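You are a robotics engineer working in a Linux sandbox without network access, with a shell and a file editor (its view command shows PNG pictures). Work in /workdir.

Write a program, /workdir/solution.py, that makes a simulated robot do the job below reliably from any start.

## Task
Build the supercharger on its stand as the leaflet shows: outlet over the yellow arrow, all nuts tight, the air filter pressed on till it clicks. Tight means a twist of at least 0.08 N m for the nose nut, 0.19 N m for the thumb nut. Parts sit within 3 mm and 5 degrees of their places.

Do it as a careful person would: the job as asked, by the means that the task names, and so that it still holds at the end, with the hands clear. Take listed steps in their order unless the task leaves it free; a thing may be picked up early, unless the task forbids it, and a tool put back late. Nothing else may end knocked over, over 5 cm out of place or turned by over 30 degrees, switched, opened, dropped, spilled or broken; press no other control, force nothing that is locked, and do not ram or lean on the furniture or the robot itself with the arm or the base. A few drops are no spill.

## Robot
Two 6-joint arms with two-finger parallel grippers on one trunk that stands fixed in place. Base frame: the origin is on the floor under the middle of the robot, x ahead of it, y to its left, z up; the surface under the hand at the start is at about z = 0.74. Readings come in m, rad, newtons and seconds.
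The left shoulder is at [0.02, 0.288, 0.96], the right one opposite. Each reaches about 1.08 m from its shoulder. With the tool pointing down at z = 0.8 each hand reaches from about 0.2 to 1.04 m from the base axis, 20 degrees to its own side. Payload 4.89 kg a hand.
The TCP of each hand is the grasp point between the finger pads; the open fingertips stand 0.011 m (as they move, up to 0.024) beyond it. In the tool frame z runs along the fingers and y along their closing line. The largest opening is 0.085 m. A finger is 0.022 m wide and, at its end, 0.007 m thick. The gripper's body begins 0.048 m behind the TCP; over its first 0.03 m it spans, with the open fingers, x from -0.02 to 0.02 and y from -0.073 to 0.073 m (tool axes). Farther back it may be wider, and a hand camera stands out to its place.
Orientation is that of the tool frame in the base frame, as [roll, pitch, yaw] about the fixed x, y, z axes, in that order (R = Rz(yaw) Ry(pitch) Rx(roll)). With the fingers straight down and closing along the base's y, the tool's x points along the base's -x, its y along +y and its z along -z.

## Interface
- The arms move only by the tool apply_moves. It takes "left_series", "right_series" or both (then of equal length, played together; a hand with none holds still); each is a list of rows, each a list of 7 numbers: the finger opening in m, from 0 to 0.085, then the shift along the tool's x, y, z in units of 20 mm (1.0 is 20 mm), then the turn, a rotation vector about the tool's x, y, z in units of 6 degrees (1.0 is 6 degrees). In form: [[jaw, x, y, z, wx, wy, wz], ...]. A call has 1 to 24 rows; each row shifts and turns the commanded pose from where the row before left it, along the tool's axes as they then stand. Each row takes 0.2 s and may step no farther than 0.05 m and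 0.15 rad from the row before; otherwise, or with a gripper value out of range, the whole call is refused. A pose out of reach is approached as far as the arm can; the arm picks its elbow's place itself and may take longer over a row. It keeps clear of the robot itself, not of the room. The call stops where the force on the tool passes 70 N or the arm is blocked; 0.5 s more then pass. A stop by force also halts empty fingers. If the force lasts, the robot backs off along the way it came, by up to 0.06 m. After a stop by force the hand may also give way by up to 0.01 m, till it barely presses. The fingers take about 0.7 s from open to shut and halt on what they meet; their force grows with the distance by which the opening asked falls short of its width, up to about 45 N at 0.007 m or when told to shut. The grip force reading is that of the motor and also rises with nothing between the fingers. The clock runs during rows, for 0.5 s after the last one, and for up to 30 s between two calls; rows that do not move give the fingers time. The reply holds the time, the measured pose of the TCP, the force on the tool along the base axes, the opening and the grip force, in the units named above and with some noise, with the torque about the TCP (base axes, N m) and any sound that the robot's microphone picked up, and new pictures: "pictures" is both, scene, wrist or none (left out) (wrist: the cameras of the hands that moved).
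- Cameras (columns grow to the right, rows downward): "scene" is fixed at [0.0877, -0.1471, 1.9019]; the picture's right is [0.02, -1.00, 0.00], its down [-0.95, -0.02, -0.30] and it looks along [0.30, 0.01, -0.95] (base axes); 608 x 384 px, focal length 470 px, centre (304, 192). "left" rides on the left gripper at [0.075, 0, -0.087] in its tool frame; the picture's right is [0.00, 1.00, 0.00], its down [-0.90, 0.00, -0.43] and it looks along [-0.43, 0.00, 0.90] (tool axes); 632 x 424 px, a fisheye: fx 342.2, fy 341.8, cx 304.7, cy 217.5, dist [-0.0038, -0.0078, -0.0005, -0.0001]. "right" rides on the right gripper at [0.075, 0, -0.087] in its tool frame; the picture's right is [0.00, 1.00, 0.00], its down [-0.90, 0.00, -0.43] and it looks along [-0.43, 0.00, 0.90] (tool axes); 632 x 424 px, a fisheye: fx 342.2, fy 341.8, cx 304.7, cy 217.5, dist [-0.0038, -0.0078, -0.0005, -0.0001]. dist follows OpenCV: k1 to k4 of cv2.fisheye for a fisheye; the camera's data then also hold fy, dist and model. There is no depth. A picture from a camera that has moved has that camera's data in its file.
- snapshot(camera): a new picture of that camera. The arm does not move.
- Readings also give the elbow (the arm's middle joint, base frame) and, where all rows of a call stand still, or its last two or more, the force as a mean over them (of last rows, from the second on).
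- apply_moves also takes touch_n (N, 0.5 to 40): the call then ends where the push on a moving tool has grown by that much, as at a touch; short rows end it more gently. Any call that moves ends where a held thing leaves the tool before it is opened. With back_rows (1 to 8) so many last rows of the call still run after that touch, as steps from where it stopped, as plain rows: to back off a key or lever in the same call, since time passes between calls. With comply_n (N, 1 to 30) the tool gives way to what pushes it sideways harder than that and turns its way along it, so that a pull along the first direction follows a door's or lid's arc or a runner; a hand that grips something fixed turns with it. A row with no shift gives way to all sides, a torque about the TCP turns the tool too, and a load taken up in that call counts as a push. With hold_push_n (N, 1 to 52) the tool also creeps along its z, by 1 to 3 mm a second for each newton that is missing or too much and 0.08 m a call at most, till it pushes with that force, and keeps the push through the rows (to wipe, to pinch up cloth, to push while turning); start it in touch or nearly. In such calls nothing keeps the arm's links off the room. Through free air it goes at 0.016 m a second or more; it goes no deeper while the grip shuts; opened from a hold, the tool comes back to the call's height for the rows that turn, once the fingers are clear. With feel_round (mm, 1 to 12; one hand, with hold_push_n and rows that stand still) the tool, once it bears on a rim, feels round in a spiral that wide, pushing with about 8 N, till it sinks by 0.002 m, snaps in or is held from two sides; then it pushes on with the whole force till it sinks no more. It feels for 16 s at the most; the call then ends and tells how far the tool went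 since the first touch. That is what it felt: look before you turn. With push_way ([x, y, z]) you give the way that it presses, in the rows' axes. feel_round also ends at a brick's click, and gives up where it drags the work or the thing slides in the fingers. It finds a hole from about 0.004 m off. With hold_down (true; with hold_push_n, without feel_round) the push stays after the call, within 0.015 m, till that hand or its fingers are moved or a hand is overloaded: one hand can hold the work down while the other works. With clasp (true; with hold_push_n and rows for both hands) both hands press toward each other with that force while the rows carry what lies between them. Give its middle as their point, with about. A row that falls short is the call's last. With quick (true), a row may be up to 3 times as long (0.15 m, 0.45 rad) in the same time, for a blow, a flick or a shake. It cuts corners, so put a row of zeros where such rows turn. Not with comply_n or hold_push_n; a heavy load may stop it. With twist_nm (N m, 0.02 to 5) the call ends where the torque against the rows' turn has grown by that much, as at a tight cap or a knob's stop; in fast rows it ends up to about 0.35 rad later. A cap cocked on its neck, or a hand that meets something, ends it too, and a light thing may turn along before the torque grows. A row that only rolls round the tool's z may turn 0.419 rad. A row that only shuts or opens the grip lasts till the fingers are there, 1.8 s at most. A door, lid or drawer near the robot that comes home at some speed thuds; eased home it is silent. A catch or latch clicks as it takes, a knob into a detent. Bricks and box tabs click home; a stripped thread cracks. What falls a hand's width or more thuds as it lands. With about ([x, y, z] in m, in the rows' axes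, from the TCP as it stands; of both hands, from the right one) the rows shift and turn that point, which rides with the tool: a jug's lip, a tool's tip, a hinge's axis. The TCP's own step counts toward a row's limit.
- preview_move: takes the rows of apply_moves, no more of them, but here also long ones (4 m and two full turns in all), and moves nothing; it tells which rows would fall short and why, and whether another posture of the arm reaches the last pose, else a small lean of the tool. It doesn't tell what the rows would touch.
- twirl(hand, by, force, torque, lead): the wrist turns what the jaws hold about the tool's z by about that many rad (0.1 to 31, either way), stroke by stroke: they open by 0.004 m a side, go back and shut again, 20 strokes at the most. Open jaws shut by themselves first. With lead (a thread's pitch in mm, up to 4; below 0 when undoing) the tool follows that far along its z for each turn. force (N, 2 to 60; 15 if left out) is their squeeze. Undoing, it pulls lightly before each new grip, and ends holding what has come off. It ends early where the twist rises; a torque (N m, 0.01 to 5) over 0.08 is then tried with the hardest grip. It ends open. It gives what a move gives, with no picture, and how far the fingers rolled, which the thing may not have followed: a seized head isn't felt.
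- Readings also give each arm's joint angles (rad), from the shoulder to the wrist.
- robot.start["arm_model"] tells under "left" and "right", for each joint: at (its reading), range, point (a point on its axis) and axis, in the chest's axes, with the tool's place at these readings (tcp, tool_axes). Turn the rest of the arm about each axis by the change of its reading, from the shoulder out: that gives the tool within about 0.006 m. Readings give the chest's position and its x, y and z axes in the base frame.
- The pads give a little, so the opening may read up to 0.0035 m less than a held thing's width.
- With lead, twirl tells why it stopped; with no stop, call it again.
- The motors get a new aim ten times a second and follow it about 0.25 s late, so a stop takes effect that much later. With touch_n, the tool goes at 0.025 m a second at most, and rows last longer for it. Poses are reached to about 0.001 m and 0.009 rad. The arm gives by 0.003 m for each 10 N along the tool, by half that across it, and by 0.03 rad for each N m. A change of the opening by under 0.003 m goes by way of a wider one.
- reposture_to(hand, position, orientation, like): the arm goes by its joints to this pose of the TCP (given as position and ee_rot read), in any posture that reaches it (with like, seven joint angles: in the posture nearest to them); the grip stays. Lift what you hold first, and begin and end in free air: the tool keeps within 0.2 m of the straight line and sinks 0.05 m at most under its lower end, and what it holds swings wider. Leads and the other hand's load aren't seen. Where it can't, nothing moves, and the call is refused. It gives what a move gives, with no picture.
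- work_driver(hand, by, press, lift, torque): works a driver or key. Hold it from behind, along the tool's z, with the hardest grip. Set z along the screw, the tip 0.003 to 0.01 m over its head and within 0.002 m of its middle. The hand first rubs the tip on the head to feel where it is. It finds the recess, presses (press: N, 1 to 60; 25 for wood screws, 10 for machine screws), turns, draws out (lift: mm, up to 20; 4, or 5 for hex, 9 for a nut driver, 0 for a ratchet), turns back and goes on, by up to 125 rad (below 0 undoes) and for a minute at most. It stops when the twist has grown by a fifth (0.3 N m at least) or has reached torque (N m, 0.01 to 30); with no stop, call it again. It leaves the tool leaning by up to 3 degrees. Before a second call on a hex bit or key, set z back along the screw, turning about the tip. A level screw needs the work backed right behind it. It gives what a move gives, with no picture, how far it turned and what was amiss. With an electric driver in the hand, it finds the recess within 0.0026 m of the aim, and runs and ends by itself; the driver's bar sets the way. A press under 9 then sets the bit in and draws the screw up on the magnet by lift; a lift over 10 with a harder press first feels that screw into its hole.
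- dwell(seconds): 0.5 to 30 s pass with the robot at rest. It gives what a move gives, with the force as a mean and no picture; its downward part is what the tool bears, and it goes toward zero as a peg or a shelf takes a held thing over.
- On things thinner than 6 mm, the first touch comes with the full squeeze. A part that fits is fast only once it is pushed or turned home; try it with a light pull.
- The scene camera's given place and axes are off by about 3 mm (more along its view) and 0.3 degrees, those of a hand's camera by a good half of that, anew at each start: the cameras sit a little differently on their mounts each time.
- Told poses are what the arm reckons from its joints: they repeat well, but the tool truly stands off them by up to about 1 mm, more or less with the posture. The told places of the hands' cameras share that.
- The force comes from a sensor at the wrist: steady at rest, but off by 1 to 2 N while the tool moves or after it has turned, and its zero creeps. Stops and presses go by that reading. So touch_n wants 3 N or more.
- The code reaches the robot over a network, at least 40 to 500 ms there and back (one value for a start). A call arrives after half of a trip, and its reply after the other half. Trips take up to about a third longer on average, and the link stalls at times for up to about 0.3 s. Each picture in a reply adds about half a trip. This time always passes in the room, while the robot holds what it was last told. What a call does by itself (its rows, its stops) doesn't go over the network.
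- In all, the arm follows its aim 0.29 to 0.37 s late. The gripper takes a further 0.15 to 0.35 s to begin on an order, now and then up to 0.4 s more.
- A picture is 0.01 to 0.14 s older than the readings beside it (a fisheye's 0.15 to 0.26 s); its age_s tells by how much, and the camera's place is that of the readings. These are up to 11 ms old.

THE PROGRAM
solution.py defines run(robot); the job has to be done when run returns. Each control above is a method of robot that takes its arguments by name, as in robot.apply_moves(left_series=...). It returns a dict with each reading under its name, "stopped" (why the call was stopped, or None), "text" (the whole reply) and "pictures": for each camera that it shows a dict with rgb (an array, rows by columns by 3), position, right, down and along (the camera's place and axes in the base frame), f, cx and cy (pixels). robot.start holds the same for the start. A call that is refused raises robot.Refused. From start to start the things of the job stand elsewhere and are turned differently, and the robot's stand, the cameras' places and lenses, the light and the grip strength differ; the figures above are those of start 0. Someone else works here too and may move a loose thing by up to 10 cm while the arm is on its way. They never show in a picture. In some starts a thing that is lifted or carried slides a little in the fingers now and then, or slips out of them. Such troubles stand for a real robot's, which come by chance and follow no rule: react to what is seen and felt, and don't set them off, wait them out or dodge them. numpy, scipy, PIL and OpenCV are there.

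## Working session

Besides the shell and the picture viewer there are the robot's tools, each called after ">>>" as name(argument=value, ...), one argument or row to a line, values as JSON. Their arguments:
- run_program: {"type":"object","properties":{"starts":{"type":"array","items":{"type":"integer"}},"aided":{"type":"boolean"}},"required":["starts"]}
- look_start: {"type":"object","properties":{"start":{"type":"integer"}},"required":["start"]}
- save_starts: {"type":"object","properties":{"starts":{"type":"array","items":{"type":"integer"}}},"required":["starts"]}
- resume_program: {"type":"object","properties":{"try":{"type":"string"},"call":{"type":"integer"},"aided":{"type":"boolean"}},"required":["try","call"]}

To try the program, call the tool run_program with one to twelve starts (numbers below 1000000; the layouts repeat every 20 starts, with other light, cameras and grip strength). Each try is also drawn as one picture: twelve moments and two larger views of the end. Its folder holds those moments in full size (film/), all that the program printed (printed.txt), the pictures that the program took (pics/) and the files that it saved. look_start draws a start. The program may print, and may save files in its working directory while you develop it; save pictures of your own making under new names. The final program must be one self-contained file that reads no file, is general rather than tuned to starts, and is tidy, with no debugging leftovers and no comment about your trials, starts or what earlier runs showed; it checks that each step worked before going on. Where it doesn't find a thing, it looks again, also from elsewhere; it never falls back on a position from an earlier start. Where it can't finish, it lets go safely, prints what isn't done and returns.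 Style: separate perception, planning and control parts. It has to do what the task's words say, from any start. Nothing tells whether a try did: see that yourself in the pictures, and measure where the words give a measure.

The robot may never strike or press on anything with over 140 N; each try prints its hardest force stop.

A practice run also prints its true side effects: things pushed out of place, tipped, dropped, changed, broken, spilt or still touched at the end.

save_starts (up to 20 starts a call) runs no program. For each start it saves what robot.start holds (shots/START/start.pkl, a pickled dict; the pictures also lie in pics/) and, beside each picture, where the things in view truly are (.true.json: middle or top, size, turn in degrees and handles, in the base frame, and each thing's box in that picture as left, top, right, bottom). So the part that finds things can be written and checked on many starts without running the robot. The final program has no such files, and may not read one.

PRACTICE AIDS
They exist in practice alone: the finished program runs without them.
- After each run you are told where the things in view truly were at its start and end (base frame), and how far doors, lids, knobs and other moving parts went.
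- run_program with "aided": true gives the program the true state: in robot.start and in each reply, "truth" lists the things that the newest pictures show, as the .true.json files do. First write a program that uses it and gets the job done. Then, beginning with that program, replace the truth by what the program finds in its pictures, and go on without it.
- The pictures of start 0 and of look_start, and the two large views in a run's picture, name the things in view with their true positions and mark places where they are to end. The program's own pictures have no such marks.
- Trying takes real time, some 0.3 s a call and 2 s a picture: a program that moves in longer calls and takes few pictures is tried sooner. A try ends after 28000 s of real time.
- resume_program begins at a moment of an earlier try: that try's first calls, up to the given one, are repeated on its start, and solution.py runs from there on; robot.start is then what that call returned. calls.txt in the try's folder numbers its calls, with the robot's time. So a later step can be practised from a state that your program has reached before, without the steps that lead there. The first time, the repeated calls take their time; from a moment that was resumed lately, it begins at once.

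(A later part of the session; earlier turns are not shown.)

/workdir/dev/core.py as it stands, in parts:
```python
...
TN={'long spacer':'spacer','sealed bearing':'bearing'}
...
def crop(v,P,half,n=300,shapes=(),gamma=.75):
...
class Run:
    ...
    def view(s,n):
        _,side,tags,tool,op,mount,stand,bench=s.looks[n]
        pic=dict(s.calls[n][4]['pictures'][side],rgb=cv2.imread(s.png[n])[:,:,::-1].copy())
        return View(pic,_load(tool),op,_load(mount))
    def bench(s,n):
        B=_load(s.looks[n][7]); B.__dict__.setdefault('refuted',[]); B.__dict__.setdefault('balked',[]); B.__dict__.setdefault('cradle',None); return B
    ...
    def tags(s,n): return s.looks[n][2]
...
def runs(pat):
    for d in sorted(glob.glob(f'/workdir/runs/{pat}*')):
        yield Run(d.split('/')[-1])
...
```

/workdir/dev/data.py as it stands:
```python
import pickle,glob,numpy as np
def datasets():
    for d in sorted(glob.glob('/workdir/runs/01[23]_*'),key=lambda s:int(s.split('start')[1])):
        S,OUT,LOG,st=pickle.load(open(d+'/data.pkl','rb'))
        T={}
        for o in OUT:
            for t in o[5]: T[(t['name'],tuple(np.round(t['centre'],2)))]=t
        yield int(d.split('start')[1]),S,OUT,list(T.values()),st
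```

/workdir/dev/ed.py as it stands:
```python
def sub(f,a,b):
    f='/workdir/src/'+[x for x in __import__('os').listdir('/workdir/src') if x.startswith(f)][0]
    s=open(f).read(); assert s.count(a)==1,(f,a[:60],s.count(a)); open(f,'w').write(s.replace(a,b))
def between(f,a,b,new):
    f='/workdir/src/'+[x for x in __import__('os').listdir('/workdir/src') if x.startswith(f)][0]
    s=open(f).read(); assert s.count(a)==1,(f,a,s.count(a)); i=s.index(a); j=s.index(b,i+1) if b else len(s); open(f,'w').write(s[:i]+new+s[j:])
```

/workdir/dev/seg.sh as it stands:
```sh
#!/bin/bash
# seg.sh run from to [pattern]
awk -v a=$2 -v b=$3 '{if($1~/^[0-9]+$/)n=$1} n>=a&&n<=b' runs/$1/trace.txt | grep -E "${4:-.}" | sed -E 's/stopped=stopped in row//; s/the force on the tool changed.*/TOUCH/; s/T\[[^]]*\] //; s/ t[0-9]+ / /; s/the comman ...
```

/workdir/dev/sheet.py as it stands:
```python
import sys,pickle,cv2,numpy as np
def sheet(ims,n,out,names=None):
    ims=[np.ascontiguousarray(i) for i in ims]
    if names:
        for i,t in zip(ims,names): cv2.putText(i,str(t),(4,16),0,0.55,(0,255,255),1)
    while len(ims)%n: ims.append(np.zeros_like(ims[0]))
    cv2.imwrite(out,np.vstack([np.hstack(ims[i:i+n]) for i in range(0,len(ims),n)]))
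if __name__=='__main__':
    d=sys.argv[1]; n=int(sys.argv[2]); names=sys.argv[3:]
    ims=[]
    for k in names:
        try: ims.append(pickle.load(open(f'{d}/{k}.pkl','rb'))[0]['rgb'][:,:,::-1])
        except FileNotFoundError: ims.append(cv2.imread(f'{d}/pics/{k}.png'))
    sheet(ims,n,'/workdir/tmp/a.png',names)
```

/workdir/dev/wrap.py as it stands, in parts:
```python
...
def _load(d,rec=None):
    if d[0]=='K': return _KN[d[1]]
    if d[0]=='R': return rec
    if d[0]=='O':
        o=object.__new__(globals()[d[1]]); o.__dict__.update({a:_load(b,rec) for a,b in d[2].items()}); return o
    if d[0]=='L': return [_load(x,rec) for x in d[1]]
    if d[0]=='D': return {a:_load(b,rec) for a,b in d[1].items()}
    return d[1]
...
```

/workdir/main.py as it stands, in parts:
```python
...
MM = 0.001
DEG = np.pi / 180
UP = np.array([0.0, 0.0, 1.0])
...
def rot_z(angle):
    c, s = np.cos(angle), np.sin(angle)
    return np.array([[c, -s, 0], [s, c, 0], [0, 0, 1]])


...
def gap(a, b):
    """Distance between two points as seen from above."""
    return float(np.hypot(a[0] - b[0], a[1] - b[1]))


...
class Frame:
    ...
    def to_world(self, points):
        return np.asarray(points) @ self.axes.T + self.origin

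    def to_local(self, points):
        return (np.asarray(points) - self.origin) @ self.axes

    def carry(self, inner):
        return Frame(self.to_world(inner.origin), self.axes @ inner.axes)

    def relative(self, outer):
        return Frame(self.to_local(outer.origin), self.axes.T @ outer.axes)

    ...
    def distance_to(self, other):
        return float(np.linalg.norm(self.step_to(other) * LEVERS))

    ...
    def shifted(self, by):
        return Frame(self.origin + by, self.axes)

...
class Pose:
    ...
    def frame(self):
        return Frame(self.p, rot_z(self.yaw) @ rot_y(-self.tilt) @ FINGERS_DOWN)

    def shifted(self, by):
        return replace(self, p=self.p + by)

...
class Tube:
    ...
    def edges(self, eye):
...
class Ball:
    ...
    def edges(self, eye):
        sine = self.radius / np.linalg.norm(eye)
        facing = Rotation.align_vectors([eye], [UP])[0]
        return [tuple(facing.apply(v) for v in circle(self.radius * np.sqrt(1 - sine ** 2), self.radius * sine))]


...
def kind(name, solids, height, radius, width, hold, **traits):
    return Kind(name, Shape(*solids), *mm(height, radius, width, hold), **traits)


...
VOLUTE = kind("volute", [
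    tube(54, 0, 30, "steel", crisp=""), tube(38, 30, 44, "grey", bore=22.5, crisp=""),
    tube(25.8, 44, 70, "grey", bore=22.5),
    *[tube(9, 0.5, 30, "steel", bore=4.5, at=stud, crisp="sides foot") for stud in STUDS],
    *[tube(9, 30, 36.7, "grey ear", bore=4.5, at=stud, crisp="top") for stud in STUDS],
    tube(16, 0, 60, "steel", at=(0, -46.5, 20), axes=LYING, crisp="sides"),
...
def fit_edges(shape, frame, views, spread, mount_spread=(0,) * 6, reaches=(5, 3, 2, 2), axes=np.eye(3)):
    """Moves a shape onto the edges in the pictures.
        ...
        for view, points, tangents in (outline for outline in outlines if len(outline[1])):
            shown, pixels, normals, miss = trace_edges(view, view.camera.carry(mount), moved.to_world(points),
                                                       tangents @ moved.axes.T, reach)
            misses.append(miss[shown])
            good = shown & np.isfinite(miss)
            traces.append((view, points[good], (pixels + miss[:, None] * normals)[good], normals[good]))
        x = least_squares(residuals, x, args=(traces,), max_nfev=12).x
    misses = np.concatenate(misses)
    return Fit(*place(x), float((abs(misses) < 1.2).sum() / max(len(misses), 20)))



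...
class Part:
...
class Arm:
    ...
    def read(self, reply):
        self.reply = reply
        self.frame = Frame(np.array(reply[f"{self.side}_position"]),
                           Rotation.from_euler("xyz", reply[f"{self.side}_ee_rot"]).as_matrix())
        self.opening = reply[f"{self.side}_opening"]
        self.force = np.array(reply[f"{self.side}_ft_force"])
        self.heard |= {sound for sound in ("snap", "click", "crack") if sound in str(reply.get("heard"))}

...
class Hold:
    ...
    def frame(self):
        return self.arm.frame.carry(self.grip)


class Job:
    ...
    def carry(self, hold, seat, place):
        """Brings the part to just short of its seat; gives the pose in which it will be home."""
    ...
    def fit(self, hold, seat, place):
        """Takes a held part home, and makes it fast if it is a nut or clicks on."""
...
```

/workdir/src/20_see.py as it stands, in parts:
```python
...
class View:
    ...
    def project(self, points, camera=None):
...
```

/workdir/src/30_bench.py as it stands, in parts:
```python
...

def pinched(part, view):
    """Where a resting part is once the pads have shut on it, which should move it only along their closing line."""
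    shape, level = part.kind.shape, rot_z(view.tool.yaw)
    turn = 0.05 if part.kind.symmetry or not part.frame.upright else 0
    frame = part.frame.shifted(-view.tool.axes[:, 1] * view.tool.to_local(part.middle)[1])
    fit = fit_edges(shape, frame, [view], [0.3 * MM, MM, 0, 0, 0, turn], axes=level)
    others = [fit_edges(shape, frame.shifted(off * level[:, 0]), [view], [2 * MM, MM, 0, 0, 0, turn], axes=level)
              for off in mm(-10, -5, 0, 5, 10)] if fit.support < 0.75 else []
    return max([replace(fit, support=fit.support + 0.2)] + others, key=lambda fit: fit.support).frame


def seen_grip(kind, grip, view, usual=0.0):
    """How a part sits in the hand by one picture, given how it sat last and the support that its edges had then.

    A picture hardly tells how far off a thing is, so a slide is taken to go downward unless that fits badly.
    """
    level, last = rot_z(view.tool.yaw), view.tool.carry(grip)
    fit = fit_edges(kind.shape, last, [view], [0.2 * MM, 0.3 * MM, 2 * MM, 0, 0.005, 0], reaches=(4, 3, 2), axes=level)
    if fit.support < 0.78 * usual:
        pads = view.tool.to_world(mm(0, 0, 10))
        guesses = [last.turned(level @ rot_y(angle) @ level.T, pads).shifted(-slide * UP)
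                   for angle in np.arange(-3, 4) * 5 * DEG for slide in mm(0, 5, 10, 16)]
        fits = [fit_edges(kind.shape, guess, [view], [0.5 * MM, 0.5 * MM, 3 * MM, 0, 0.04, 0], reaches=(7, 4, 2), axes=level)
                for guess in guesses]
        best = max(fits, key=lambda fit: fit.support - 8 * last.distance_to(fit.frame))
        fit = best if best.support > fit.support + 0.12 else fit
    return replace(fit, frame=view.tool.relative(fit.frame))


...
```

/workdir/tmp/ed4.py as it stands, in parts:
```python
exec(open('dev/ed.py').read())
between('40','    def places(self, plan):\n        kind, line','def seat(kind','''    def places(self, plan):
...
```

View /workdir/tmp/a.png

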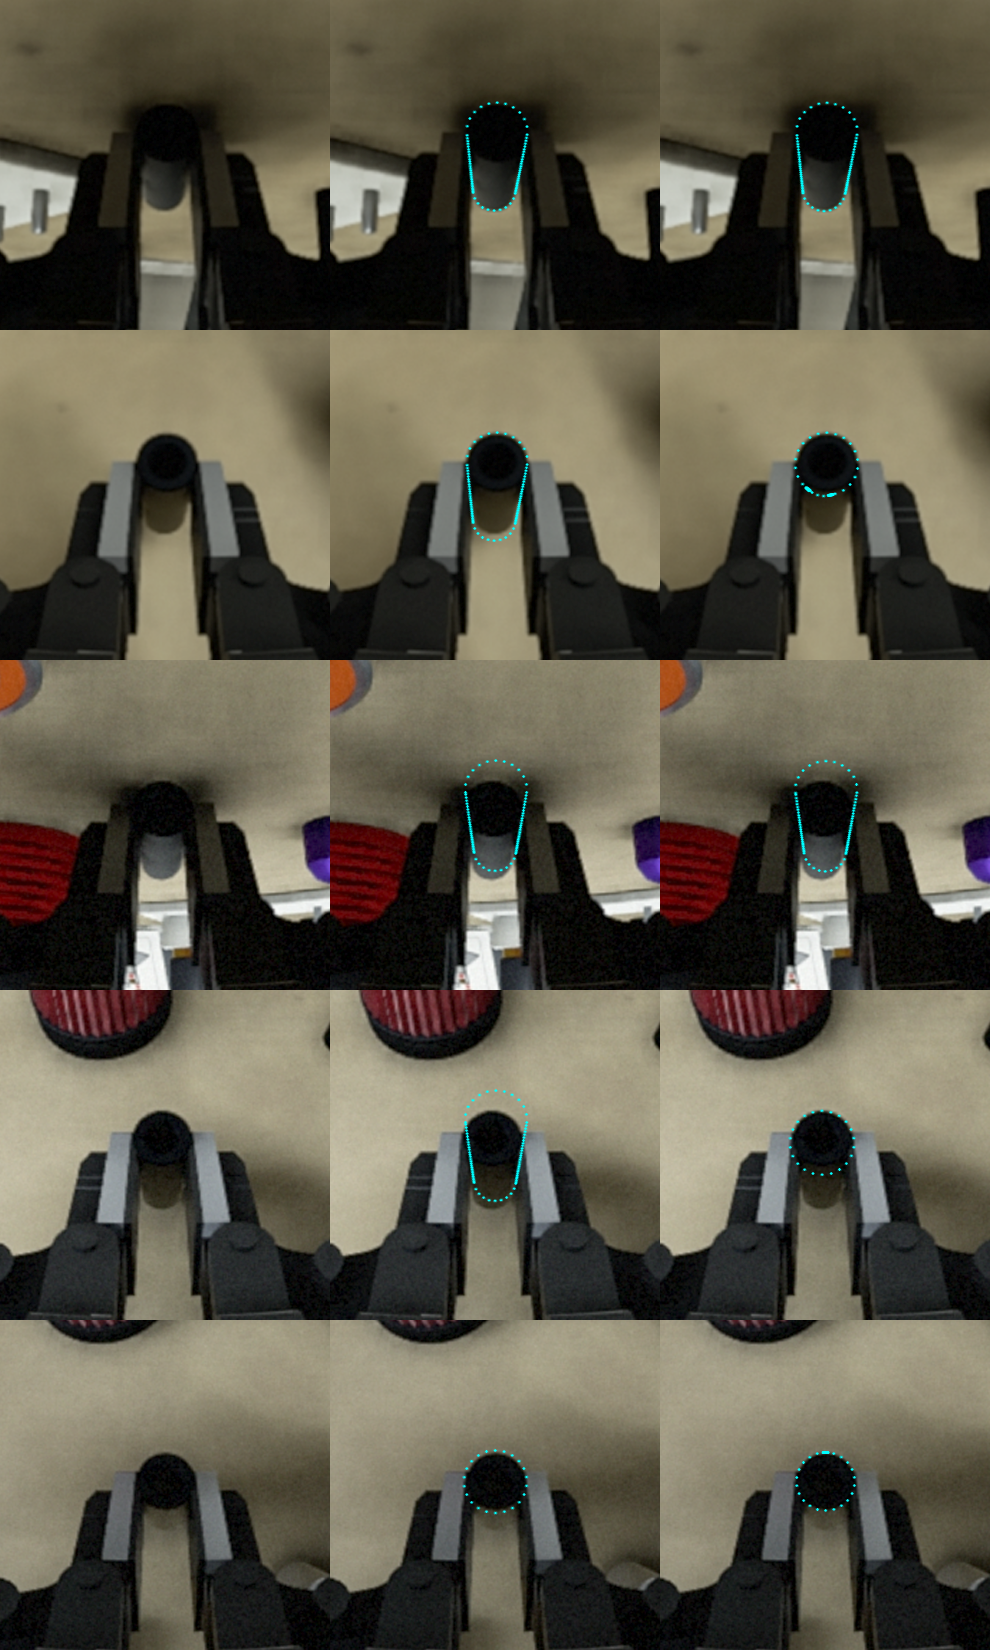

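```bash
cd /workdir; dev/seg.sh 027_start12 340 366 'check|plan|##|PRINT|look' | cut -c1-200; sed -n '/^def trace_edges/,/^def fit_edges/p' src/20_see.py; grep -n "def edges" -A22 src/00_head.py | sed -n 1,75p
```

```text
341 look<pick<drops
## DROP spacer h 105 tilt 30 from [501.7 256.6 767.5] call 346
347 move<travel<look_at l n1 p[486.5 256.9 979.7] F[1.7 0.1 1.3] o84.8
349 look<look_at<look_round
351 look<look_at<look_round
352 move<travel<look_at l n6 p[509. 277.9 980. ] F[-0.4 -1.8 0.6] o84.8
354 look<look_at<look_round
356 look<look_at<look_round
## has spacer [544.6 250.5 747. ] axis z 0 merit 0.94 true [545. 251. 746.] tilt 90 call 356
 plan spacer left yaw -17 tilt 39 > yaw -167 tilt -51
358 move<travel<look_at l n2 p[535.8 207.4 929.5] F[-0.6 -0.1 0.5] o84.8
360 look<look_at<approach
 check cooling jacket True 0.59 moved 1.1 [ 0.2 -1.7 -0. ]
 check bearing True 0.71 moved 1.1 [-1.2 -1.5 -0. ]
 check thumb nut True 0.93 moved 0.6 [-0.5 -0.1 0.5]
 check nose nut True 0.77 moved 0.3 [-0.5 -1.1 -0. ]
 check spacer True 0.96 moved 0.4 [-0.2 -0.8 1. ]
 plan spacer left yaw -17 tilt 39 > yaw -167 tilt -51
364 look<pick<transfer
 check spacer True 0.87 moved 0.5 [-0. -0.8 1. ]
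def trace_edges(view, camera, points, tangents, reach):
    """Looks across each expected edge for a true one: which points show, the normals, and the offsets in pixels."""
    pixels = view.project(points, camera)
    normals = unit(view.project(points + 0.1 * MM * tangents, camera) - pixels)[:, ::-1] * [1, -1]
    offsets = np.arange(-reach - 1, reach + 1.01, 0.5)
    across = pixels[:, None] + offsets[:, None] * normals[:, None]
    profile = view.sample(view.tones, across)
    slope = np.linalg.norm((profile[:, 2:] - profile[:, :-2]) / (profile.mean(1, keepdims=True) + 0.08), axis=-1)
    before, here, after = slope[:, :-2], slope[:, 1:-1], slope[:, 2:]
    merit = (here >= before) * (here > after) * (here > 0.042) * np.sqrt(here) * np.exp(-(offsets[2:-2] / reach) ** 2)
    best = np.arange(len(points)), merit.argmax(1)
    finer = 0.25 * (after - before)[best] / np.maximum((2 * here - before - after)[best], 1e-6)
    miss = np.where(merit[best] > 0, offsets[2:-2][best[1]] + finer, np.nan)
    return view.sees(across, points[:, 2:]).all(1), pixels, normals, miss


@dataclass(frozen=True)
class Fit:
    frame: Frame
    mount: Frame       # how the camera sits off its told place
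    support: float     # share of the expected edges that the pictures show


def fit_edges(shape, frame, views, spread, mount_spread=(0,) * 6, reaches=(5, 3, 2, 2), axes=np.eye(3)):
186:    def edges(self, eye):
187-        found = [circle(r, z) for r in (self.radius, self.bore) if r
188-                 for end, z in (("foot", self.low), ("top", self.high)) if end in self.crisp]
189-        for z, end_shows in ((self.low, eye[2] < self.low), (self.high, eye[2] > self.high)) * ("outline" in self.crisp):
190-            points, tangents = circle(self.radius, z)
191-            outermost = (points[:, :2] @ eye[:2] > self.radius ** 2) != end_shows
192-            found.append((points[outermost], tangents[outermost]))
193-        span = np.hypot(eye[0], eye[1])
194-        if span > self.radius and "sides" in self.crisp:
195-            for side in (-1, 1):
196-                foot = self.radius * heading(np.arctan2(eye[1], eye[0]) + side * np.arccos(self.radius / span))
197-                found.append(segment(foot + self.low * UP, foot + self.high * UP))
198-        return found
199-
200-
201-@dataclass(frozen=True, eq=False)
202-class Ball:
203-    radius: float
204-    paint: str
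205-    frame: Frame
206-
207-    @property
208-    def bounds(self):
--
218:    def edges(self, eye):
219-        sine = self.radius / np.linalg.norm(eye)
220-        facing = Rotation.align_vectors([eye], [UP])[0]
221-        return [tuple(facing.apply(v) for v in circle(self.radius * np.sqrt(1 - sine ** 2), self.radius * sine))]
222-
223-
224-@dataclass(frozen=True, eq=False)
225-class Box:
226-    bounds: np.ndarray
227-    paint: str
228-    crisp: str
229-    frame: Frame
230-
231-    @property
232-    def hull(self):
233-        return grid(*np.linspace(*self.bounds, 5).T)
234-
235-    def distance(self, q, hollow):
236-        return outside_by(np.maximum(self.bounds[0] - q, q - self.bounds[1]))
237-
238:    def edges(self, eye):
239-        corner = grid(*self.bounds.T)
240-        return [segment(corner[i], corner[i | bit]) for i in range(8) for bit in (1, 2, 4)
241-                if not i & bit and ("sides" if bit == 1 else "top" if i & 1 else "foot") in self.crisp]
242-
243-
244-def tube(radius, low, high, paint, bore=0, crisp="top sides foot", at=(0, 0, 0), axes=np.eye(3)):
245-    """A Tube, from sizes in millimetres."""
246-    return Tube(*mm(radius, low, high, bore), paint, crisp, Frame(mm(*at), axes))
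247-
248-
249-def box(x, y, z, paint, crisp="top sides foot", axes=np.eye(3)):
250-    """A Box, from its three ranges in millimetres."""
251-    return Box(np.sort(np.array([x, y, z]).T * MM, axis=0), paint, crisp, Frame(axes=axes))
252-
253-
254-class Shape:
255-    """A rigid thing as a union of painted solids; other solids round it may hide some of its edges."""
256-
257-    def __init__(self, *solids, among=()):
258-        self.solids, self.among = solids, among
259-
260-    def placed(self, frame):
--
293:    def edges(self, eye):
294-        """The edge points that show from the eye, and their tangents."""
295-        points, tangents = [], []
296-        for solid in self.solids:
297-            others = [other for other in self.solids if other is not solid and other.paint == solid.paint]
298-            for p, t in solid.edges(solid.frame.to_local(eye)):
299-                p = solid.frame.to_world(p)
```

```bash
cd /workdir; cat tmp/gr.py; ls runs; cat > tmp/pin.py <<'E'
exec(open('dev/core.py').read())
import sys
for pat in sys.argv[1:]:
  for R in runs(pat):
    for n,l in sorted(R.looks.items()):
        if l[2][1]!='pick' or n not in R.grips: continue
        k,g0,g1=R.grips[n]; v=R.view(n); B=R.bench(n)
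        part=min((p for p in B.loose if p.kind is k),key=lambda p:gap(p.middle,v.tool.origin))
        f=v.tool.carry(g0); m=f.to_world(UP*k.height/2); d=(m-part.middle)@rot_z(v.tool.yaw)
        t=[t for t in R.calls[n][4].get('truth',[]) if TN.get(t['name'],t['name'])==k.name]
        t=min(t,key=lambda t:np.linalg.norm(t['centre']-m),default=None)
        if abs(d[0])>1.5*MM: print(R.name,n,k.name,'upright' if part.frame.upright else 'lying','pinched moved',d*1e3,'true-pinched',(t['centre']-m)@rot_z(v.tool.yaw)*1e3 if t else None)
E
python3 tmp/pin.py 022 025 027 2>&1 | tail -30
```

```text
exec(open("dev/core.py").read())
import collections
acc=collections.defaultdict(list)
for R in runs(sys.argv[1]):
    ns=sorted(R.grips)
    for n,m in zip(ns,ns[1:]):
        if R.tags(n)[1]!='pick' or R.tags(m)[1]=='pick': continue
        k,g0,_=R.grips[n]; v,w=R.view(n),R.view(m); st=R.stand(n); off=(st.origin-np.round(st.origin,2))*[1,1,0]
        p=Part(k,v.tool.carry(g0)); f=R.truth(n,k,p.frame.origin); A=rot_z(v.tool.yaw)
        if f is None or gap(Part(k,f).middle,p.middle)>.02: continue
        tm=Part(k,f).middle+off
        p.frame=p.frame.shifted((tm-p.middle)*[1,1,0])
        free=fit_edges(k.shape,p.frame.shifted(A[:,0]*1*MM),[v],[3*MM,MM,0,0,0,.05*(k.symmetry>0 or not f.upright)],axes=A)
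        e=(Part(k,free.frame).middle-tm)@A*1e3
        a=seen_grip(k,v.tool.relative(pinched(p,v)),v); b=seen_grip(k,a.frame,w,a.support); d=a.frame.step_to(b.frame)
        acc[k.name+('' if f.upright else '~')].append((*e[:2],free.support,a.support,b.support,*(b.frame.origin-a.frame.origin)*1e3,np.linalg.norm(d[3:])/DEG))
        if np.linalg.norm(d*np.repeat([1,.05],3))>1.5*MM: print(R.name,m,k.name,(b.frame.origin-a.frame.origin)*1e3,d[3:]/DEG,'%.2f %.2f'%(a.support,b.support))
for k,x in acc.items():
    x=np.array(x); print(k[:9].ljust(9),len(x),'free xy',x[:,:2].mean(0),x[:,:2].std(0),'sup min',x[:,2:5].min(0),'dz %.2f sd %.2f'%(x[:,7].mean(),x[:,7].std()))
002_start2
003_start0
004_start0
005_start0
006_start0
007_start0
008_start0
009_start0
010_start0
012_start19
013_start0
013_start14
013_start15
013_start18
013_start2
013_start6
013_start9
014_start0
015_start0
016_start0
017_start0
018_start0
019_start0
020_start2
021_start19
022_start0
022_start10
022_start11
022_start12
022_start14
022_start15
022_start16
022_start18
022_start19
022_start3
022_start6
022_start7
023_start11
023_start3
024_start11
025_start1
025_start13
025_start17
025_start19
025_start23
025_start31
025_start35
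025_start36
025_start4
025_start5
025_start8
025_start9
026_start1
026_start4
026_start5
026_start8
027_start12
027_start18
027_start4
027_start7
022_start10 771 outlet coupler lying pinched moved [ 1.59 -1.3  -0.01] true-pinched [-2.92  1.06  0.51]
022_start14 142 spacer upright pinched moved [1.69 0.09 0.  ] true-pinched [ 0.03 -0.24  0.51]
022_start14 417 nose nut upright pinched moved [1.7  0.25 0.  ] true-pinched [-1.47 -1.13  0.01]
022_start18 243 spacer lying pinched moved [1.65 0.56 0.  ] true-pinched [-2.21 -0.05 -0.01]
022_start6 479 thumb nut upright pinched moved [ 1.56 -1.36  0.  ] true-pinched [-0.47  1.16  0.5 ]
Traceback (most recent call last):
  File "/workdir/tmp/pin.py", line 4, in <module>
    for R in runs(pat):
             ~~~~^^^^^
  File "<string>", line 87, in runs
  File "<string>", line 70, in __init__
FileNotFoundError: [Errno 2] No such file or directory: '/workdir/runs/025_start19/log.pkl'
```

```bash
cd /workdir; for d in runs/02[56]*; do [ -f $d/log.pkl ] || { echo $d; rm -rf $d; }; done; python3 tmp/pin.py 025 026 027 2>&1 | tail -30; grep -h seen_grip runs/02[257]*/trace.txt | awk '{for(i=1;i<=NF;i++) if($i=="rot") r=$(i+1); if (r>2||r<-2) print}' | cut -c1-160
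```

```text
runs/025_start19
runs/025_start4
runs/025_start5
runs/025_start8
025_start35 76 spacer upright pinched moved [-5.19  1.31 -0.  ] true-pinched [ 6.13 -1.34  0.51]
026_start4 584 thumb nut upright pinched moved [ 4.13  0.73 -0.  ] true-pinched [-351.36  379.97   -0.5 ]
027_start12 285 thumb nut upright pinched moved [10.44 -1.52 -0.  ] true-pinched [-11.75   2.91   0.5 ]
027_start12 369 spacer lying pinched moved [-9.26  0.39 -0.  ] true-pinched [9.06 0.43 0.01]
027_start18 79 thumb nut upright pinched moved [ 5.91  0.11 -0.  ] true-pinched [-186.7   102.9    -0.51]
027_start18 289 thumb nut upright pinched moved [10.48  0.12  0.  ] true-pinched [-351.09  141.21   -0.51]
027_start7 150 thumb nut lying pinched moved [2.33 0.39 0.  ] true-pinched [ -75.78 -141.02   -4.5 ]
027_start7 706 thumb nut upright pinched moved [ 2.8   0.09 -0.01] true-pinched [402.77  -4.83  -0.5 ]
   seen_grip spacer at [-8.4 -0.3 83.5] d [-8.2 -0.1 17.9] rot -5.8 sup 0.72 true-seen [  5.4   0.1 -18.3] tilt 1
   seen_grip bearing at [-4.1  0.4 30.7] d [-4.2  0.2  1.2] rot -3.9 sup 0.82 true-seen [ 1.4  0.4 -1.2] tilt 0
   seen_grip shaft collar at [-0.7 -0.7 27.3] d [-0.5 -0.4  0. ] rot -4.9 sup 0.87 true-seen [0.9 0.4 0.5] tilt 0
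   seen_grip spacer at [ 1.4  0.3 77.4] d [ 4.3  0.3 12.3] rot 8.0 sup 0.88 true-seen [ 0.1 -0.4  9.2] tilt 1
   seen_grip volute at [-13.6  -0.2  66.1] d [-13.    0.   -1.3] rot -14.8 sup 0.81 true-seen [  2.7 -15.2   0.5] tilt 15
   seen_grip spacer at [-12.8  -0.2  48.4] d [ 9.4 -0.9  4.5] rot 16.8 sup 0.89 true-seen [-10.5  -0.4   6.8] tilt 180
   seen_grip spacer at [-12.6  -0.1  58.4] d [0.2 0.1 9.9] rot 5.7 sup 1.00 true-seen [-5.7 -0.8  0. ] tilt 170
   seen_grip spacer at [-16.   -0.8  57.6] d [13.1 -0.1  6.8] rot 16.7 sup 0.89 true-seen [-6.5  0.5  0.8] tilt 177
```

```bash
cd /workdir; cp -r src tmp/src_027; cat > tmp/e1.py <<'E'
exec(open('dev/ed.py').read())
between('30','def pinched(','def seen_grip(','''def pinched(part, view):
    """Where a resting part is once the pads have shut on it, which should move it only along their closing line."""
    turn = 0.05 if part.kind.symmetry or not part.frame.upright else 0
    frame = part.frame.shifted(-view.tool.axes[:, 1] * view.tool.to_local(part.middle)[1])
    return fit_edges(part.kind.shape, frame, [view], [0.3 * MM, MM, 0, 0, 0, turn], axes=rot_z(view.tool.yaw)).frame


''')
sub('20','''    support: float     # share of the expected edges that the pictures show
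''','''    support: float     # share of the expected edge points that the pictures show
    expected: int      # and their number
''')
sub('20',"/ max(len(misses), 20)))","/ max(len(misses), 20)), len(misses))")
sub('30','''        best = max(fits, key''','''        fits = [replace(other, support=other.support * min(other.expected / max(fit.expected, 1), 1)) for other in fits]
        best = max(fits, key''')
E
python3 tmp/e1.py; grep -n "def seen_grip" -A20 src/30_bench.py; cat > tmp/sg2.py <<'E'
exec(open("dev/core.py").read())
for pat in sys.argv[1:]:
  for R in runs(pat):
    ns=sorted(R.grips); cur=None
    for n in ns:
        k,g0,_=R.grips[n]; v=R.view(n)
        if R.tags(n)[1]=='pick':
            B=R.bench(n); part=min((p for p in B.loose if p.kind is k),key=lambda p:gap(p.middle,v.tool.origin))
            grip=v.tool.relative(pinched(part,v)); cur=seen_grip(k,grip,v); continue
        b=seen_grip(k,cur.frame,v,cur.support); d=cur.frame.distance_to(b.frame)
        if d>1.5*MM: g2=b.frame.carry(cur.frame.relative(grip))
        else: g2=grip
        m=v.tool.carry(g2).to_world(UP*k.height/2)
        t=[t for t in R.calls[n][4].get('truth',[]) if TN.get(t['name'],t['name'])==k.name]
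        t=min(t,key=lambda t:np.linalg.norm(t['centre']-m),default=None)
        e=(t['centre']-m)@rot_z(v.tool.yaw)*1e3 if t and gap(t['centre'],m)<.04 else None
        bad=e is not None and k not in (VOLUTE,) and np.linalg.norm(e)>3.2
        if d>1.5*MM or bad: print(R.name,n,k.name,'d',(b.frame.origin-cur.frame.origin)*1e3,'rot %.1f'%(Rotation.from_matrix(b.frame.axes@cur.frame.axes.T).as_rotvec()[1]/DEG),'sup %.2f>%.2f'%(cur.support,b.support),'true-now',e,'tilt',t and t['tilt'])
        if d>1.5*MM: grip,cur=g2,b
E
python3 tmp/sg2.py 022 025 026 027
```

```text
61:def seen_grip(kind, grip, view, usual=0.0):
62-    """How a part sits in the hand by one picture, given how it sat last and the support that its edges had then.
63-
64-    A picture hardly tells how far off a thing is, so a slide is taken to go downward unless that fits badly.
65-    """
66-    level, last = rot_z(view.tool.yaw), view.tool.carry(grip)
67-    fit = fit_edges(kind.shape, last, [view], [0.2 * MM, 0.3 * MM, 2 * MM, 0, 0.005, 0], reaches=(4, 3, 2), axes=level)
68-    if fit.support < 0.78 * usual:
69-        pads = view.tool.to_world(mm(0, 0, 10))
70-        guesses = [last.turned(level @ rot_y(angle) @ level.T, pads).shifted(-slide * UP)
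71-                   for angle in np.arange(-3, 4) * 5 * DEG for slide in mm(0, 5, 10, 16)]
72-        fits = [fit_edges(kind.shape, guess, [view], [0.5 * MM, 0.5 * MM, 3 * MM, 0, 0.04, 0], reaches=(7, 4, 2), axes=level)
73-                for guess in guesses]
74-        best = max(fits, key=lambda fit: fit.support - 8 * last.distance_to(fit.frame))
75-        fit = best if best.support > fit.support + 0.12 else fit
76-    return replace(fit, frame=view.tool.relative(fit.frame))
77-
78-
79-def calibrate(stand, views):
80-    """The stand's true place and how one hand's camera sits on its mount, from several of its pictures."""
81-    stand = climb(STAND, stand, views, 8 * MM, 3 * DEG)[1]
022_start0 154 spacer d [-0.94 -0.18  2.62] rot 1.7 sup 1.00>1.00 true-now [-1.42  0.66  2.61] tilt 0
022_start14 172 spacer d [0.15 0.29 0.62] rot 0.2 sup 0.36>0.43 true-now [-9.41  1.08 -0.37] tilt 1
022_start15 187 spacer d [-1.39 -0.32 -1.31] rot -0.0 sup 0.70>0.92 true-now [ 0.77  0.38 -1.32] tilt 0
022_start18 143 spacer d [ 0.05  0.15 -0.42] rot 0.1 sup 0.43>0.49 true-now [-10.26  -0.86  -0.18] tilt 1
025_start13 248 back plate d [ 0.19 -0.04  3.79] rot -0.7 sup 0.72>0.55 true-now [-0.83  0.78  0.24] tilt 0
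025_start35 81 spacer d [10.13  0.26  3.93] rot 8.2 sup 0.50>0.70 true-now [ 7.67  0.02 19.51] tilt 31
025_start36 159 spacer d [-0.82  0.15  2.27] rot 1.4 sup 1.00>1.00 true-now [-2.03  0.13  3.06] tilt 0
025_start9 448 volute d [-12.99   0.02  -1.3 ] rot -14.8 sup 0.74>0.81 true-now [ -2.96 -15.14  -0.03] tilt 15
026_start1 357 rotor d [-0.8   0.32 -1.26] rot -1.3 sup 0.68>0.62 true-now [-0.68 -0.01  0.47] tilt 89
026_start4 125 thumb nut d [ 0.12 -0.   -0.08] rot 0.1 sup 0.64>0.60 true-now [ 4.47  0.83 -0.23] tilt 90
026_start4 708 stator d [-6.36  0.25  6.66] rot -10.3 sup 0.79>0.82 true-now [-1.26 -0.74 -0.63] tilt 169
026_start5 244 rotor d [-0.02  0.13 -0.13] rot -0.1 sup 0.84>0.71 true-now [-0.31  0.72 -4.33] tilt 0
026_start5 583 shaft collar d [ 0.14 -0.05  7.57] rot 4.2 sup 0.80>0.83 true-now [-0.62  1.02  0.75] tilt 88
027_start12 378 spacer d [-0.99  0.43  1.  ] rot 0.4 sup 0.35>0.30 true-now [-3.78 -1.17  1.68] tilt 170
027_start18 84 thumb nut d [-4.86  1.69  3.43] rot 1.3 sup 0.42>0.76 true-now None tilt 0
027_start18 111 thumb nut d [-1.48 -0.43  1.03] rot 0.1 sup 0.54>0.49 true-now None tilt 0
027_start18 294 thumb nut d [-2.69 -0.44  2.45] rot 0.2 sup 0.29>0.24 true-now None tilt 0
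027_start18 324 thumb nut d [-1.75  0.77  1.28] rot -0.1 sup 0.53>0.62 true-now None tilt 0
027_start4 119 spacer d [13.05 -0.14  6.82] rot 16.7 sup 0.60>0.89 true-now [ 3.56  0.55 -5.53] tilt 177
027_start7 127 thumb nut d [-1.46 -0.19  2.2 ] rot 0.1 sup 0.77>0.81 true-now None tilt 0
027_start7 155 thumb nut d [-0.6  -1.33  0.39] rot -0.3 sup 0.62>0.76 true-now None tilt 0Traceback (most recent call last):
  File "/workdir/tmp/e1.py", line 15, in <module>
    sub('30','''        best = max(fits, key''','''        fits = [replace(other, support=other.support * min(other.expected / max(fit.expected, 1), 1)) for other in fits]
    ~~~^^^^^^^^^^^^^^^^^^^^^^^^^^^^^^^^^^^^^^^^^^^^^^^^^^^^^^^^^^^^^^^^^^^^^^^^^^^^^^^^^^^^^^^^^^^^^^^^^^^^^^^^^^^^^^^^^^^^^^^^^^^^^^^^^^^^^^^^^^^^^^^^^^^^^^^^^^^^^^^^^^^^
            best = max(fits, key''')
            ^^^^^^^^^^^^^^^^^^^^^^^^
  File "<string>", line 3, in sub
AssertionError: ('/workdir/src/30_bench.py', '        best = max(fits, key', 2)
```

```bash
cd /workdir; cat > tmp/e1.py <<'E'
exec(open('dev/ed.py').read())
sub('30','''        best = max(fits, key=lambda fit: fit.support - 8''','''        fits = [replace(other, support=other.support * min(other.expected / max(fit.expected, 1), 1)) for other in fits]
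        best = max(fits, key=lambda fit: fit.support - 8''')
E
python3 tmp/e1.py; python3 tmp/sg2.py 025_start35 025_start9 026 027
cat > tmp/sg.py <<'E'
exec(open('dev/core.py').read())
ims=[]
for d,ns in (('027_start18',(79,84,289,294)),('025_start35',(76,81))):
    R=Run(d)
    for n in ns:
        k,g0,g1=R.grips[n]; v=R.view(n)
        if R.tags(n)[1]=='pick':
            B=R.bench(n); part=min((p for p in B.loose if p.kind is k),key=lambda p:gap(p.middle,v.tool.origin)); g=v.tool.relative(pinched(part,v)); print(n,part.frame.axes[2,2],v.opening)
        P=v.tool.carry(g).to_world(UP*k.height/2)
        ims+= [crop(v,P,.035,300,[]),crop(v,P,.035,300,[(k.shape,v.tool.carry(g))])]
cv2.imwrite('tmp/a.png',np.vstack([np.hstack(ims[i:i+4]) for i in range(0,len(ims),4)]))
E
rm -f tmp/a.png; python3 tmp/sg.py
```

```text
025_start35 81 spacer d [10.13  0.26  3.93] rot 8.2 sup 0.50>0.70 true-now [ 7.67  0.02 19.51] tilt 31
025_start9 448 volute d [-12.99   0.02  -1.3 ] rot -14.8 sup 0.74>0.81 true-now [ -2.96 -15.14  -0.03] tilt 15
026_start1 357 rotor d [-0.8   0.32 -1.26] rot -1.3 sup 0.68>0.62 true-now [-0.68 -0.01  0.47] tilt 89
026_start4 125 thumb nut d [ 0.12 -0.   -0.08] rot 0.1 sup 0.64>0.60 true-now [ 4.47  0.83 -0.23] tilt 90
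026_start4 708 stator d [-6.36  0.25  6.66] rot -10.3 sup 0.79>0.82 true-now [-1.26 -0.74 -0.63] tilt 169
026_start5 244 rotor d [-0.02  0.13 -0.13] rot -0.1 sup 0.84>0.71 true-now [-0.31  0.72 -4.33] tilt 0
026_start5 583 shaft collar d [ 0.14 -0.05  7.57] rot 4.2 sup 0.80>0.83 true-now [-0.62  1.02  0.75] tilt 88
027_start12 378 spacer d [-0.99  0.43  1.  ] rot 0.4 sup 0.35>0.30 true-now [-3.78 -1.17  1.68] tilt 170
027_start18 84 thumb nut d [-4.86  1.69  3.43] rot 1.3 sup 0.42>0.75 true-now None tilt 0
027_start18 111 thumb nut d [-1.48 -0.43  1.03] rot 0.1 sup 0.54>0.49 true-now None tilt 0
027_start18 294 thumb nut d [-2.69 -0.44  2.45] rot 0.2 sup 0.29>0.24 true-now None tilt 0
027_start18 324 thumb nut d [-1.75  0.77  1.28] rot -0.1 sup 0.53>0.62 true-now None tilt 0
027_start4 119 spacer d [13.05 -0.14  6.82] rot 16.7 sup 0.60>0.89 true-now [ 3.56  0.55 -5.53] tilt 177
027_start7 127 thumb nut d [-1.46 -0.19  2.2 ] rot 0.1 sup 0.77>0.81 true-now None tilt 0
027_start7 155 thumb nut d [-0.6  -1.33  0.39] rot -0.3 sup 0.62>0.76 true-now None tilt 0Traceback (most recent call last):
  File "/workdir/tmp/sg.py", line 8, in <module>
    B=R.bench(n); part=min((p for p in B.loose if p.kind is k),key=lambda p:gap(p.middle,v.tool.origin)); g=v.tool.relative(pinched(part,v)); print(n,part.frame.axes[2,2],v.opening)
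                                                                                                                                                                           ^^^^^^^^^
AttributeError: 'View' object has no attribute 'opening'
```

View /workdir/tmp/a.png

```text
The path /workdir/tmp/a.png does not exist. Please provide a valid path.
```

```bash
cd /workdir; cp tmp/src_027/20_see.py src/20_see.py; cat > tmp/e1.py <<'E'
exec(open('dev/ed.py').read())
sub('30','''        fits = [replace(other, support=other.support * min(other.expected / max(fit.expected, 1), 1)) for other in fits]
''','''        whole = edge_length(kind.shape, last, view)
        fits = [replace(fit, support=fit.support * min(edge_length(kind.shape, fit.frame, view) / whole, 1)) for fit in fits]
''')
sub('30','''def seen_grip(''','''def edge_length(shape, frame, view):
    """How much edge a shape has in a picture, in no particular unit; seen end on, it has little to be judged by."""
    points, tangents = shape.edges(frame.to_local(view.eye))
    here, ahead = (view.project(frame.to_world(points + way * tangents)) for way in (0, MM))
    return np.linalg.norm(ahead - here, axis=1).sum()


def seen_grip(''')
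E
python3 tmp/e1.py; python3 tmp/sg2.py 025_start35 025_start9 026_start4 026_start5 027_start4; sed -i 's/,v.opening)/)/' tmp/sg.py; rm -f tmp/a.png; python3 tmp/sg.py
```

```text
025_start35 81 spacer d [10.13  0.26  3.93] rot 8.2 sup 0.50>0.70 true-now [ 7.67  0.02 19.51] tilt 31
025_start9 448 volute d [-12.99   0.02  -1.3 ] rot -14.8 sup 0.74>0.81 true-now [ -2.96 -15.14  -0.03] tilt 15
026_start4 125 thumb nut d [ 0.12 -0.   -0.08] rot 0.1 sup 0.64>0.60 true-now [ 4.47  0.83 -0.23] tilt 90
026_start4 708 stator d [-6.36  0.25  6.66] rot -10.3 sup 0.79>0.82 true-now [-1.26 -0.74 -0.63] tilt 169
026_start5 244 rotor d [-0.02  0.13 -0.13] rot -0.1 sup 0.84>0.71 true-now [-0.31  0.72 -4.33] tilt 0
026_start5 583 shaft collar d [ 0.14 -0.05  7.57] rot 4.2 sup 0.80>0.81 true-now [-0.62  1.02  0.75] tilt 88
027_start4 119 spacer d [ 3.74 -0.03 -1.29] rot 3.4 sup 0.60>0.63 true-now [-2.35  0.42 -4.5 ] tilt 177
79 -1.0
289 -1.0
76 1.0
```

View /workdir/tmp/a.png

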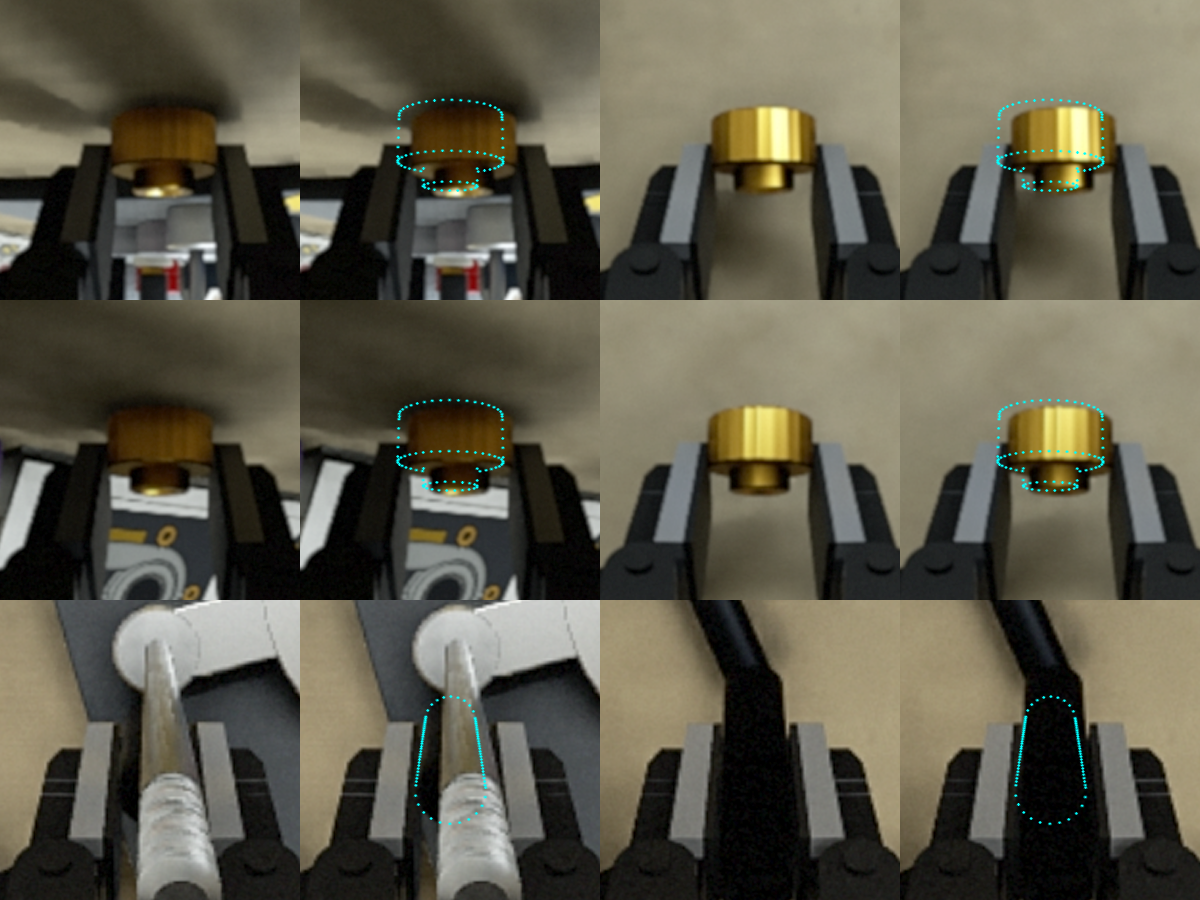

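```bash
cd /workdir; cat > tmp/t.py <<'E'
exec(open('dev/core.py').read())
R=Run('027_start18')
for n in sorted(R.grips):
    if R.tags(n)[1]!='pick': continue
    k,g0,g1=R.grips[n]; v=R.view(n); B=R.bench(n); part=min((p for p in B.loose if p.kind is k),key=lambda p:gap(p.middle,v.tool.origin))
    f=pinched(part,v); fr=part.frame.shifted(-v.tool.axes[:, 1] * v.tool.to_local(part.middle)[1])
    free=[fit_edges(k.shape,fr.shifted(dy*MM*v.tool.axes[:,1]),[v],[2*MM,2*MM,2*MM,0,0,0],axes=rot_z(v.tool.yaw)) for dy in (-3,0,3)]
    b=max(free,key=lambda f:f.support)
    print(n,R.looks[n][1],k.name,'before',v.tool.to_local(part.middle)*1e3,'pinched',v.tool.to_local(Part(k,f).middle)*1e3,'free',v.tool.to_local(Part(k,b.frame).middle)*1e3,'%.2f'%b.support, 'mount',_load(R.looks[n][5]).origin*1e3,Rotation.from_matrix(_load(R.looks[n][5]).axes).as_rotvec()/DEG)
E
python3 tmp/t.py; dev/seg.sh 027_start18 66 90 | cut -c1-150
```

```text
52 right thumb nut before [ 1.   -0.02 20.34] pinched [ 0.77  1.7  20.35] free [ 0.97  1.76 19.99] 0.76 mount [ 1.25 -0.03  2.83] [-0.03 -0.02  0.05]
79 right thumb nut before [ 8.14  0.51 21.92] pinched [ 8.23 -1.43 21.82] free [ 9.48 -0.65 17.31] 0.65 mount [ 1.25 -0.03  2.83] [-0.03 -0.02  0.05]
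106 right thumb nut before [ 3.16  0.37 18.47] pinched [ 2.91  0.34 18.67] free [ 3.61  2.68 15.66] 0.66 mount [ 1.25 -0.03  2.83] [-0.03 -0.02  0.05]
136 left spacer before [-0.07 -0.21 38.47] pinched [-0.19 -0.36 38.47] free [ 0.69 -0.34 36.37] 1.00 mount [0.27 1.54 1.9 ] [ 0.12 -0.05 -0.04]
165 right nose nut before [ 0.52  0.16 17.61] pinched [-0.11  1.2  17.62] free [ 0.74  1.4  16.26] 0.85 mount [ 1.25 -0.03  2.83] [-0.03 -0.02  0.05]
195 right thumb nut before [ 0.32  0.32 20.01] pinched [-0.53  1.56 20.02] free [-0.35  1.6  19.68] 0.79 mount [ 1.25 -0.03  2.83] [-0.03 -0.02  0.05]
225 left shaft collar before [ 0.24  0.43 22.8 ] pinched [-0.15 -0.25 22.8 ] free [ 0.6 -0.3 21.6] 0.64 mount [0.27 1.54 1.9 ] [ 0.12 -0.05 -0.04]
259 right thumb nut before [ 0.12  0.68 20.11] pinched [-0.52  1.76 20.12] free [ 0.39  1.91 18.64] 0.71 mount [ 1.25 -0.03  2.83] [-0.03 -0.02  0.05]
289 right thumb nut before [ 7.52  0.55 22.4 ] pinched [ 7.55 -0.49 22.37] free [ 5.92  1.45 22.25] 0.55 mount [ 1.25 -0.03  2.83] [-0.03 -0.02  0.05]
319 right thumb nut before [ 2.37  0.64 18.94] pinched [ 2.14  0.46 19.13] free [ 3.47  2.69 15.81] 0.70 mount [ 1.25 -0.03  2.83] [-0.03 -0.02  0.05]
348 left rotor before [-0.05 -0.23 57.47] pinched [-0.4  -0.09 57.47] free [-0.09 -0.1  56.53] 0.86 mount [0.27 1.54 1.9 ] [ 0.12 -0.05 -0.04]
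66 move<go<travel r n7 p[546.2 -95.1 868.6] F[ 0.9 -1.6 -4. ] o85.3
67 look<look_at<look_round
## has thumb nut [531.8 -51.8 748.5] axis z -1 merit 0.82 true [ 385. -199. 748.] tilt 0 call 67
68 can_reach<choose<approach
 plan thumb nut right yaw 75 tilt 45 > yaw 15 tilt -45
69 move<travel<look_at r n2 p[545.2 -95.2 929.7] F[ 0.2 -1.4 -4.1] o85.3
70 move<go<travel r n2 p[535.4 -39.5 930.4] F[ 0.3 -0.8 -2.1] o85.3
71 look<look_at<approach
 check thumb nut True 0.76 moved 1.6 [61.8 67.4 0.5]
 check thumb nut True 0.81 moved 1.2 [145.8 147.8 0.5]
72 can_reach<choose<approach
 plan thumb nut right yaw 75 tilt 45 > yaw 15 tilt -45
73 move<travel<pick r n3 p[521.2 -89.7 930.2] F[ 1.2 -0.2 -3.7] o37.1
74 move<go<travel r n3 p[521.8 -89.8 797.1] F[ 1.9 -0.4 -3.7] o37.1
75 look<pick<transfer
 check thumb nut True 0.70 moved 1.0 [146.2 148.1 0.5]
76 move<go<settle r n1 p[521.3 -89. 796.9] F[ 1.9 -0.8 -3.7] o37.1
77 move<feel<pick r n8 p[528.1 -62. 768.7] F[-0.7 0.7 0.3] o37.1
78 set_jaws<shut_on<pick r n1 p[527.9 -62.3 769. ] F[0. 0.2 1. ] o24.4
79 look<pick<transfer
 seen_grip thumb nut at [-2.1 0.7 19.8] d [-0.1 0.1 -0.3] rot -0.4 sup 0.64 true-seen [ 132.5 102.8 -131.5] tilt 0
80 move<carry<fit r n3 p[527.9 -62.2 799.2] F[-0.3 0.9 0. ] o24.4
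81 move<travel<carry r n2 p[527.9 -62.2 864.6] F[-0.4 0.9 -0.7] o24.4
82 move<travel<carry r n14 p[ 610. -104.6 865.4] F[-3.2 0.2 4.4] o24.1
83 move<go<travel r n2 p[ 610.4 -104.8 788.3] F[-1.9 -0.1 5.3] o24.1
84 look<check_grip<carry
 seen_grip thumb nut at [-1. 1.1 18.5] d [ 1.1 0.4 -1.3] rot 0.2 sup 0.68 true-seen [137.7 -33.6 174.3] tilt 0
85 move<go<settle r n1 p[ 610.5 -104.6 771.5] F[-3. 0.6 5.3] o24.1
86 move<feel<fit r n4 p[ 610.3 -104.9 765.4] F[ 0.9 -0.4 -0.3] o24.1
87 set_jaws<let_go<transfer r n1 p[ 610.3 -104.8 765.4] F[ 1.2 -0.1 0.3] o37.1
88 move<let_go<transfer r n2 p[630.5 -99.5 786.7] F[ 0.8 -0.4 -0.5] o37.1
89 move<travel<look_at r n2 p[629.6 -99.8 872.9] F[ 0.2 -0.4 0. ] o85.3
90 move<go<travel r n6 p[570.6 -69.7 872.2] F[-0.7 1.6 3.1] o85.3
```

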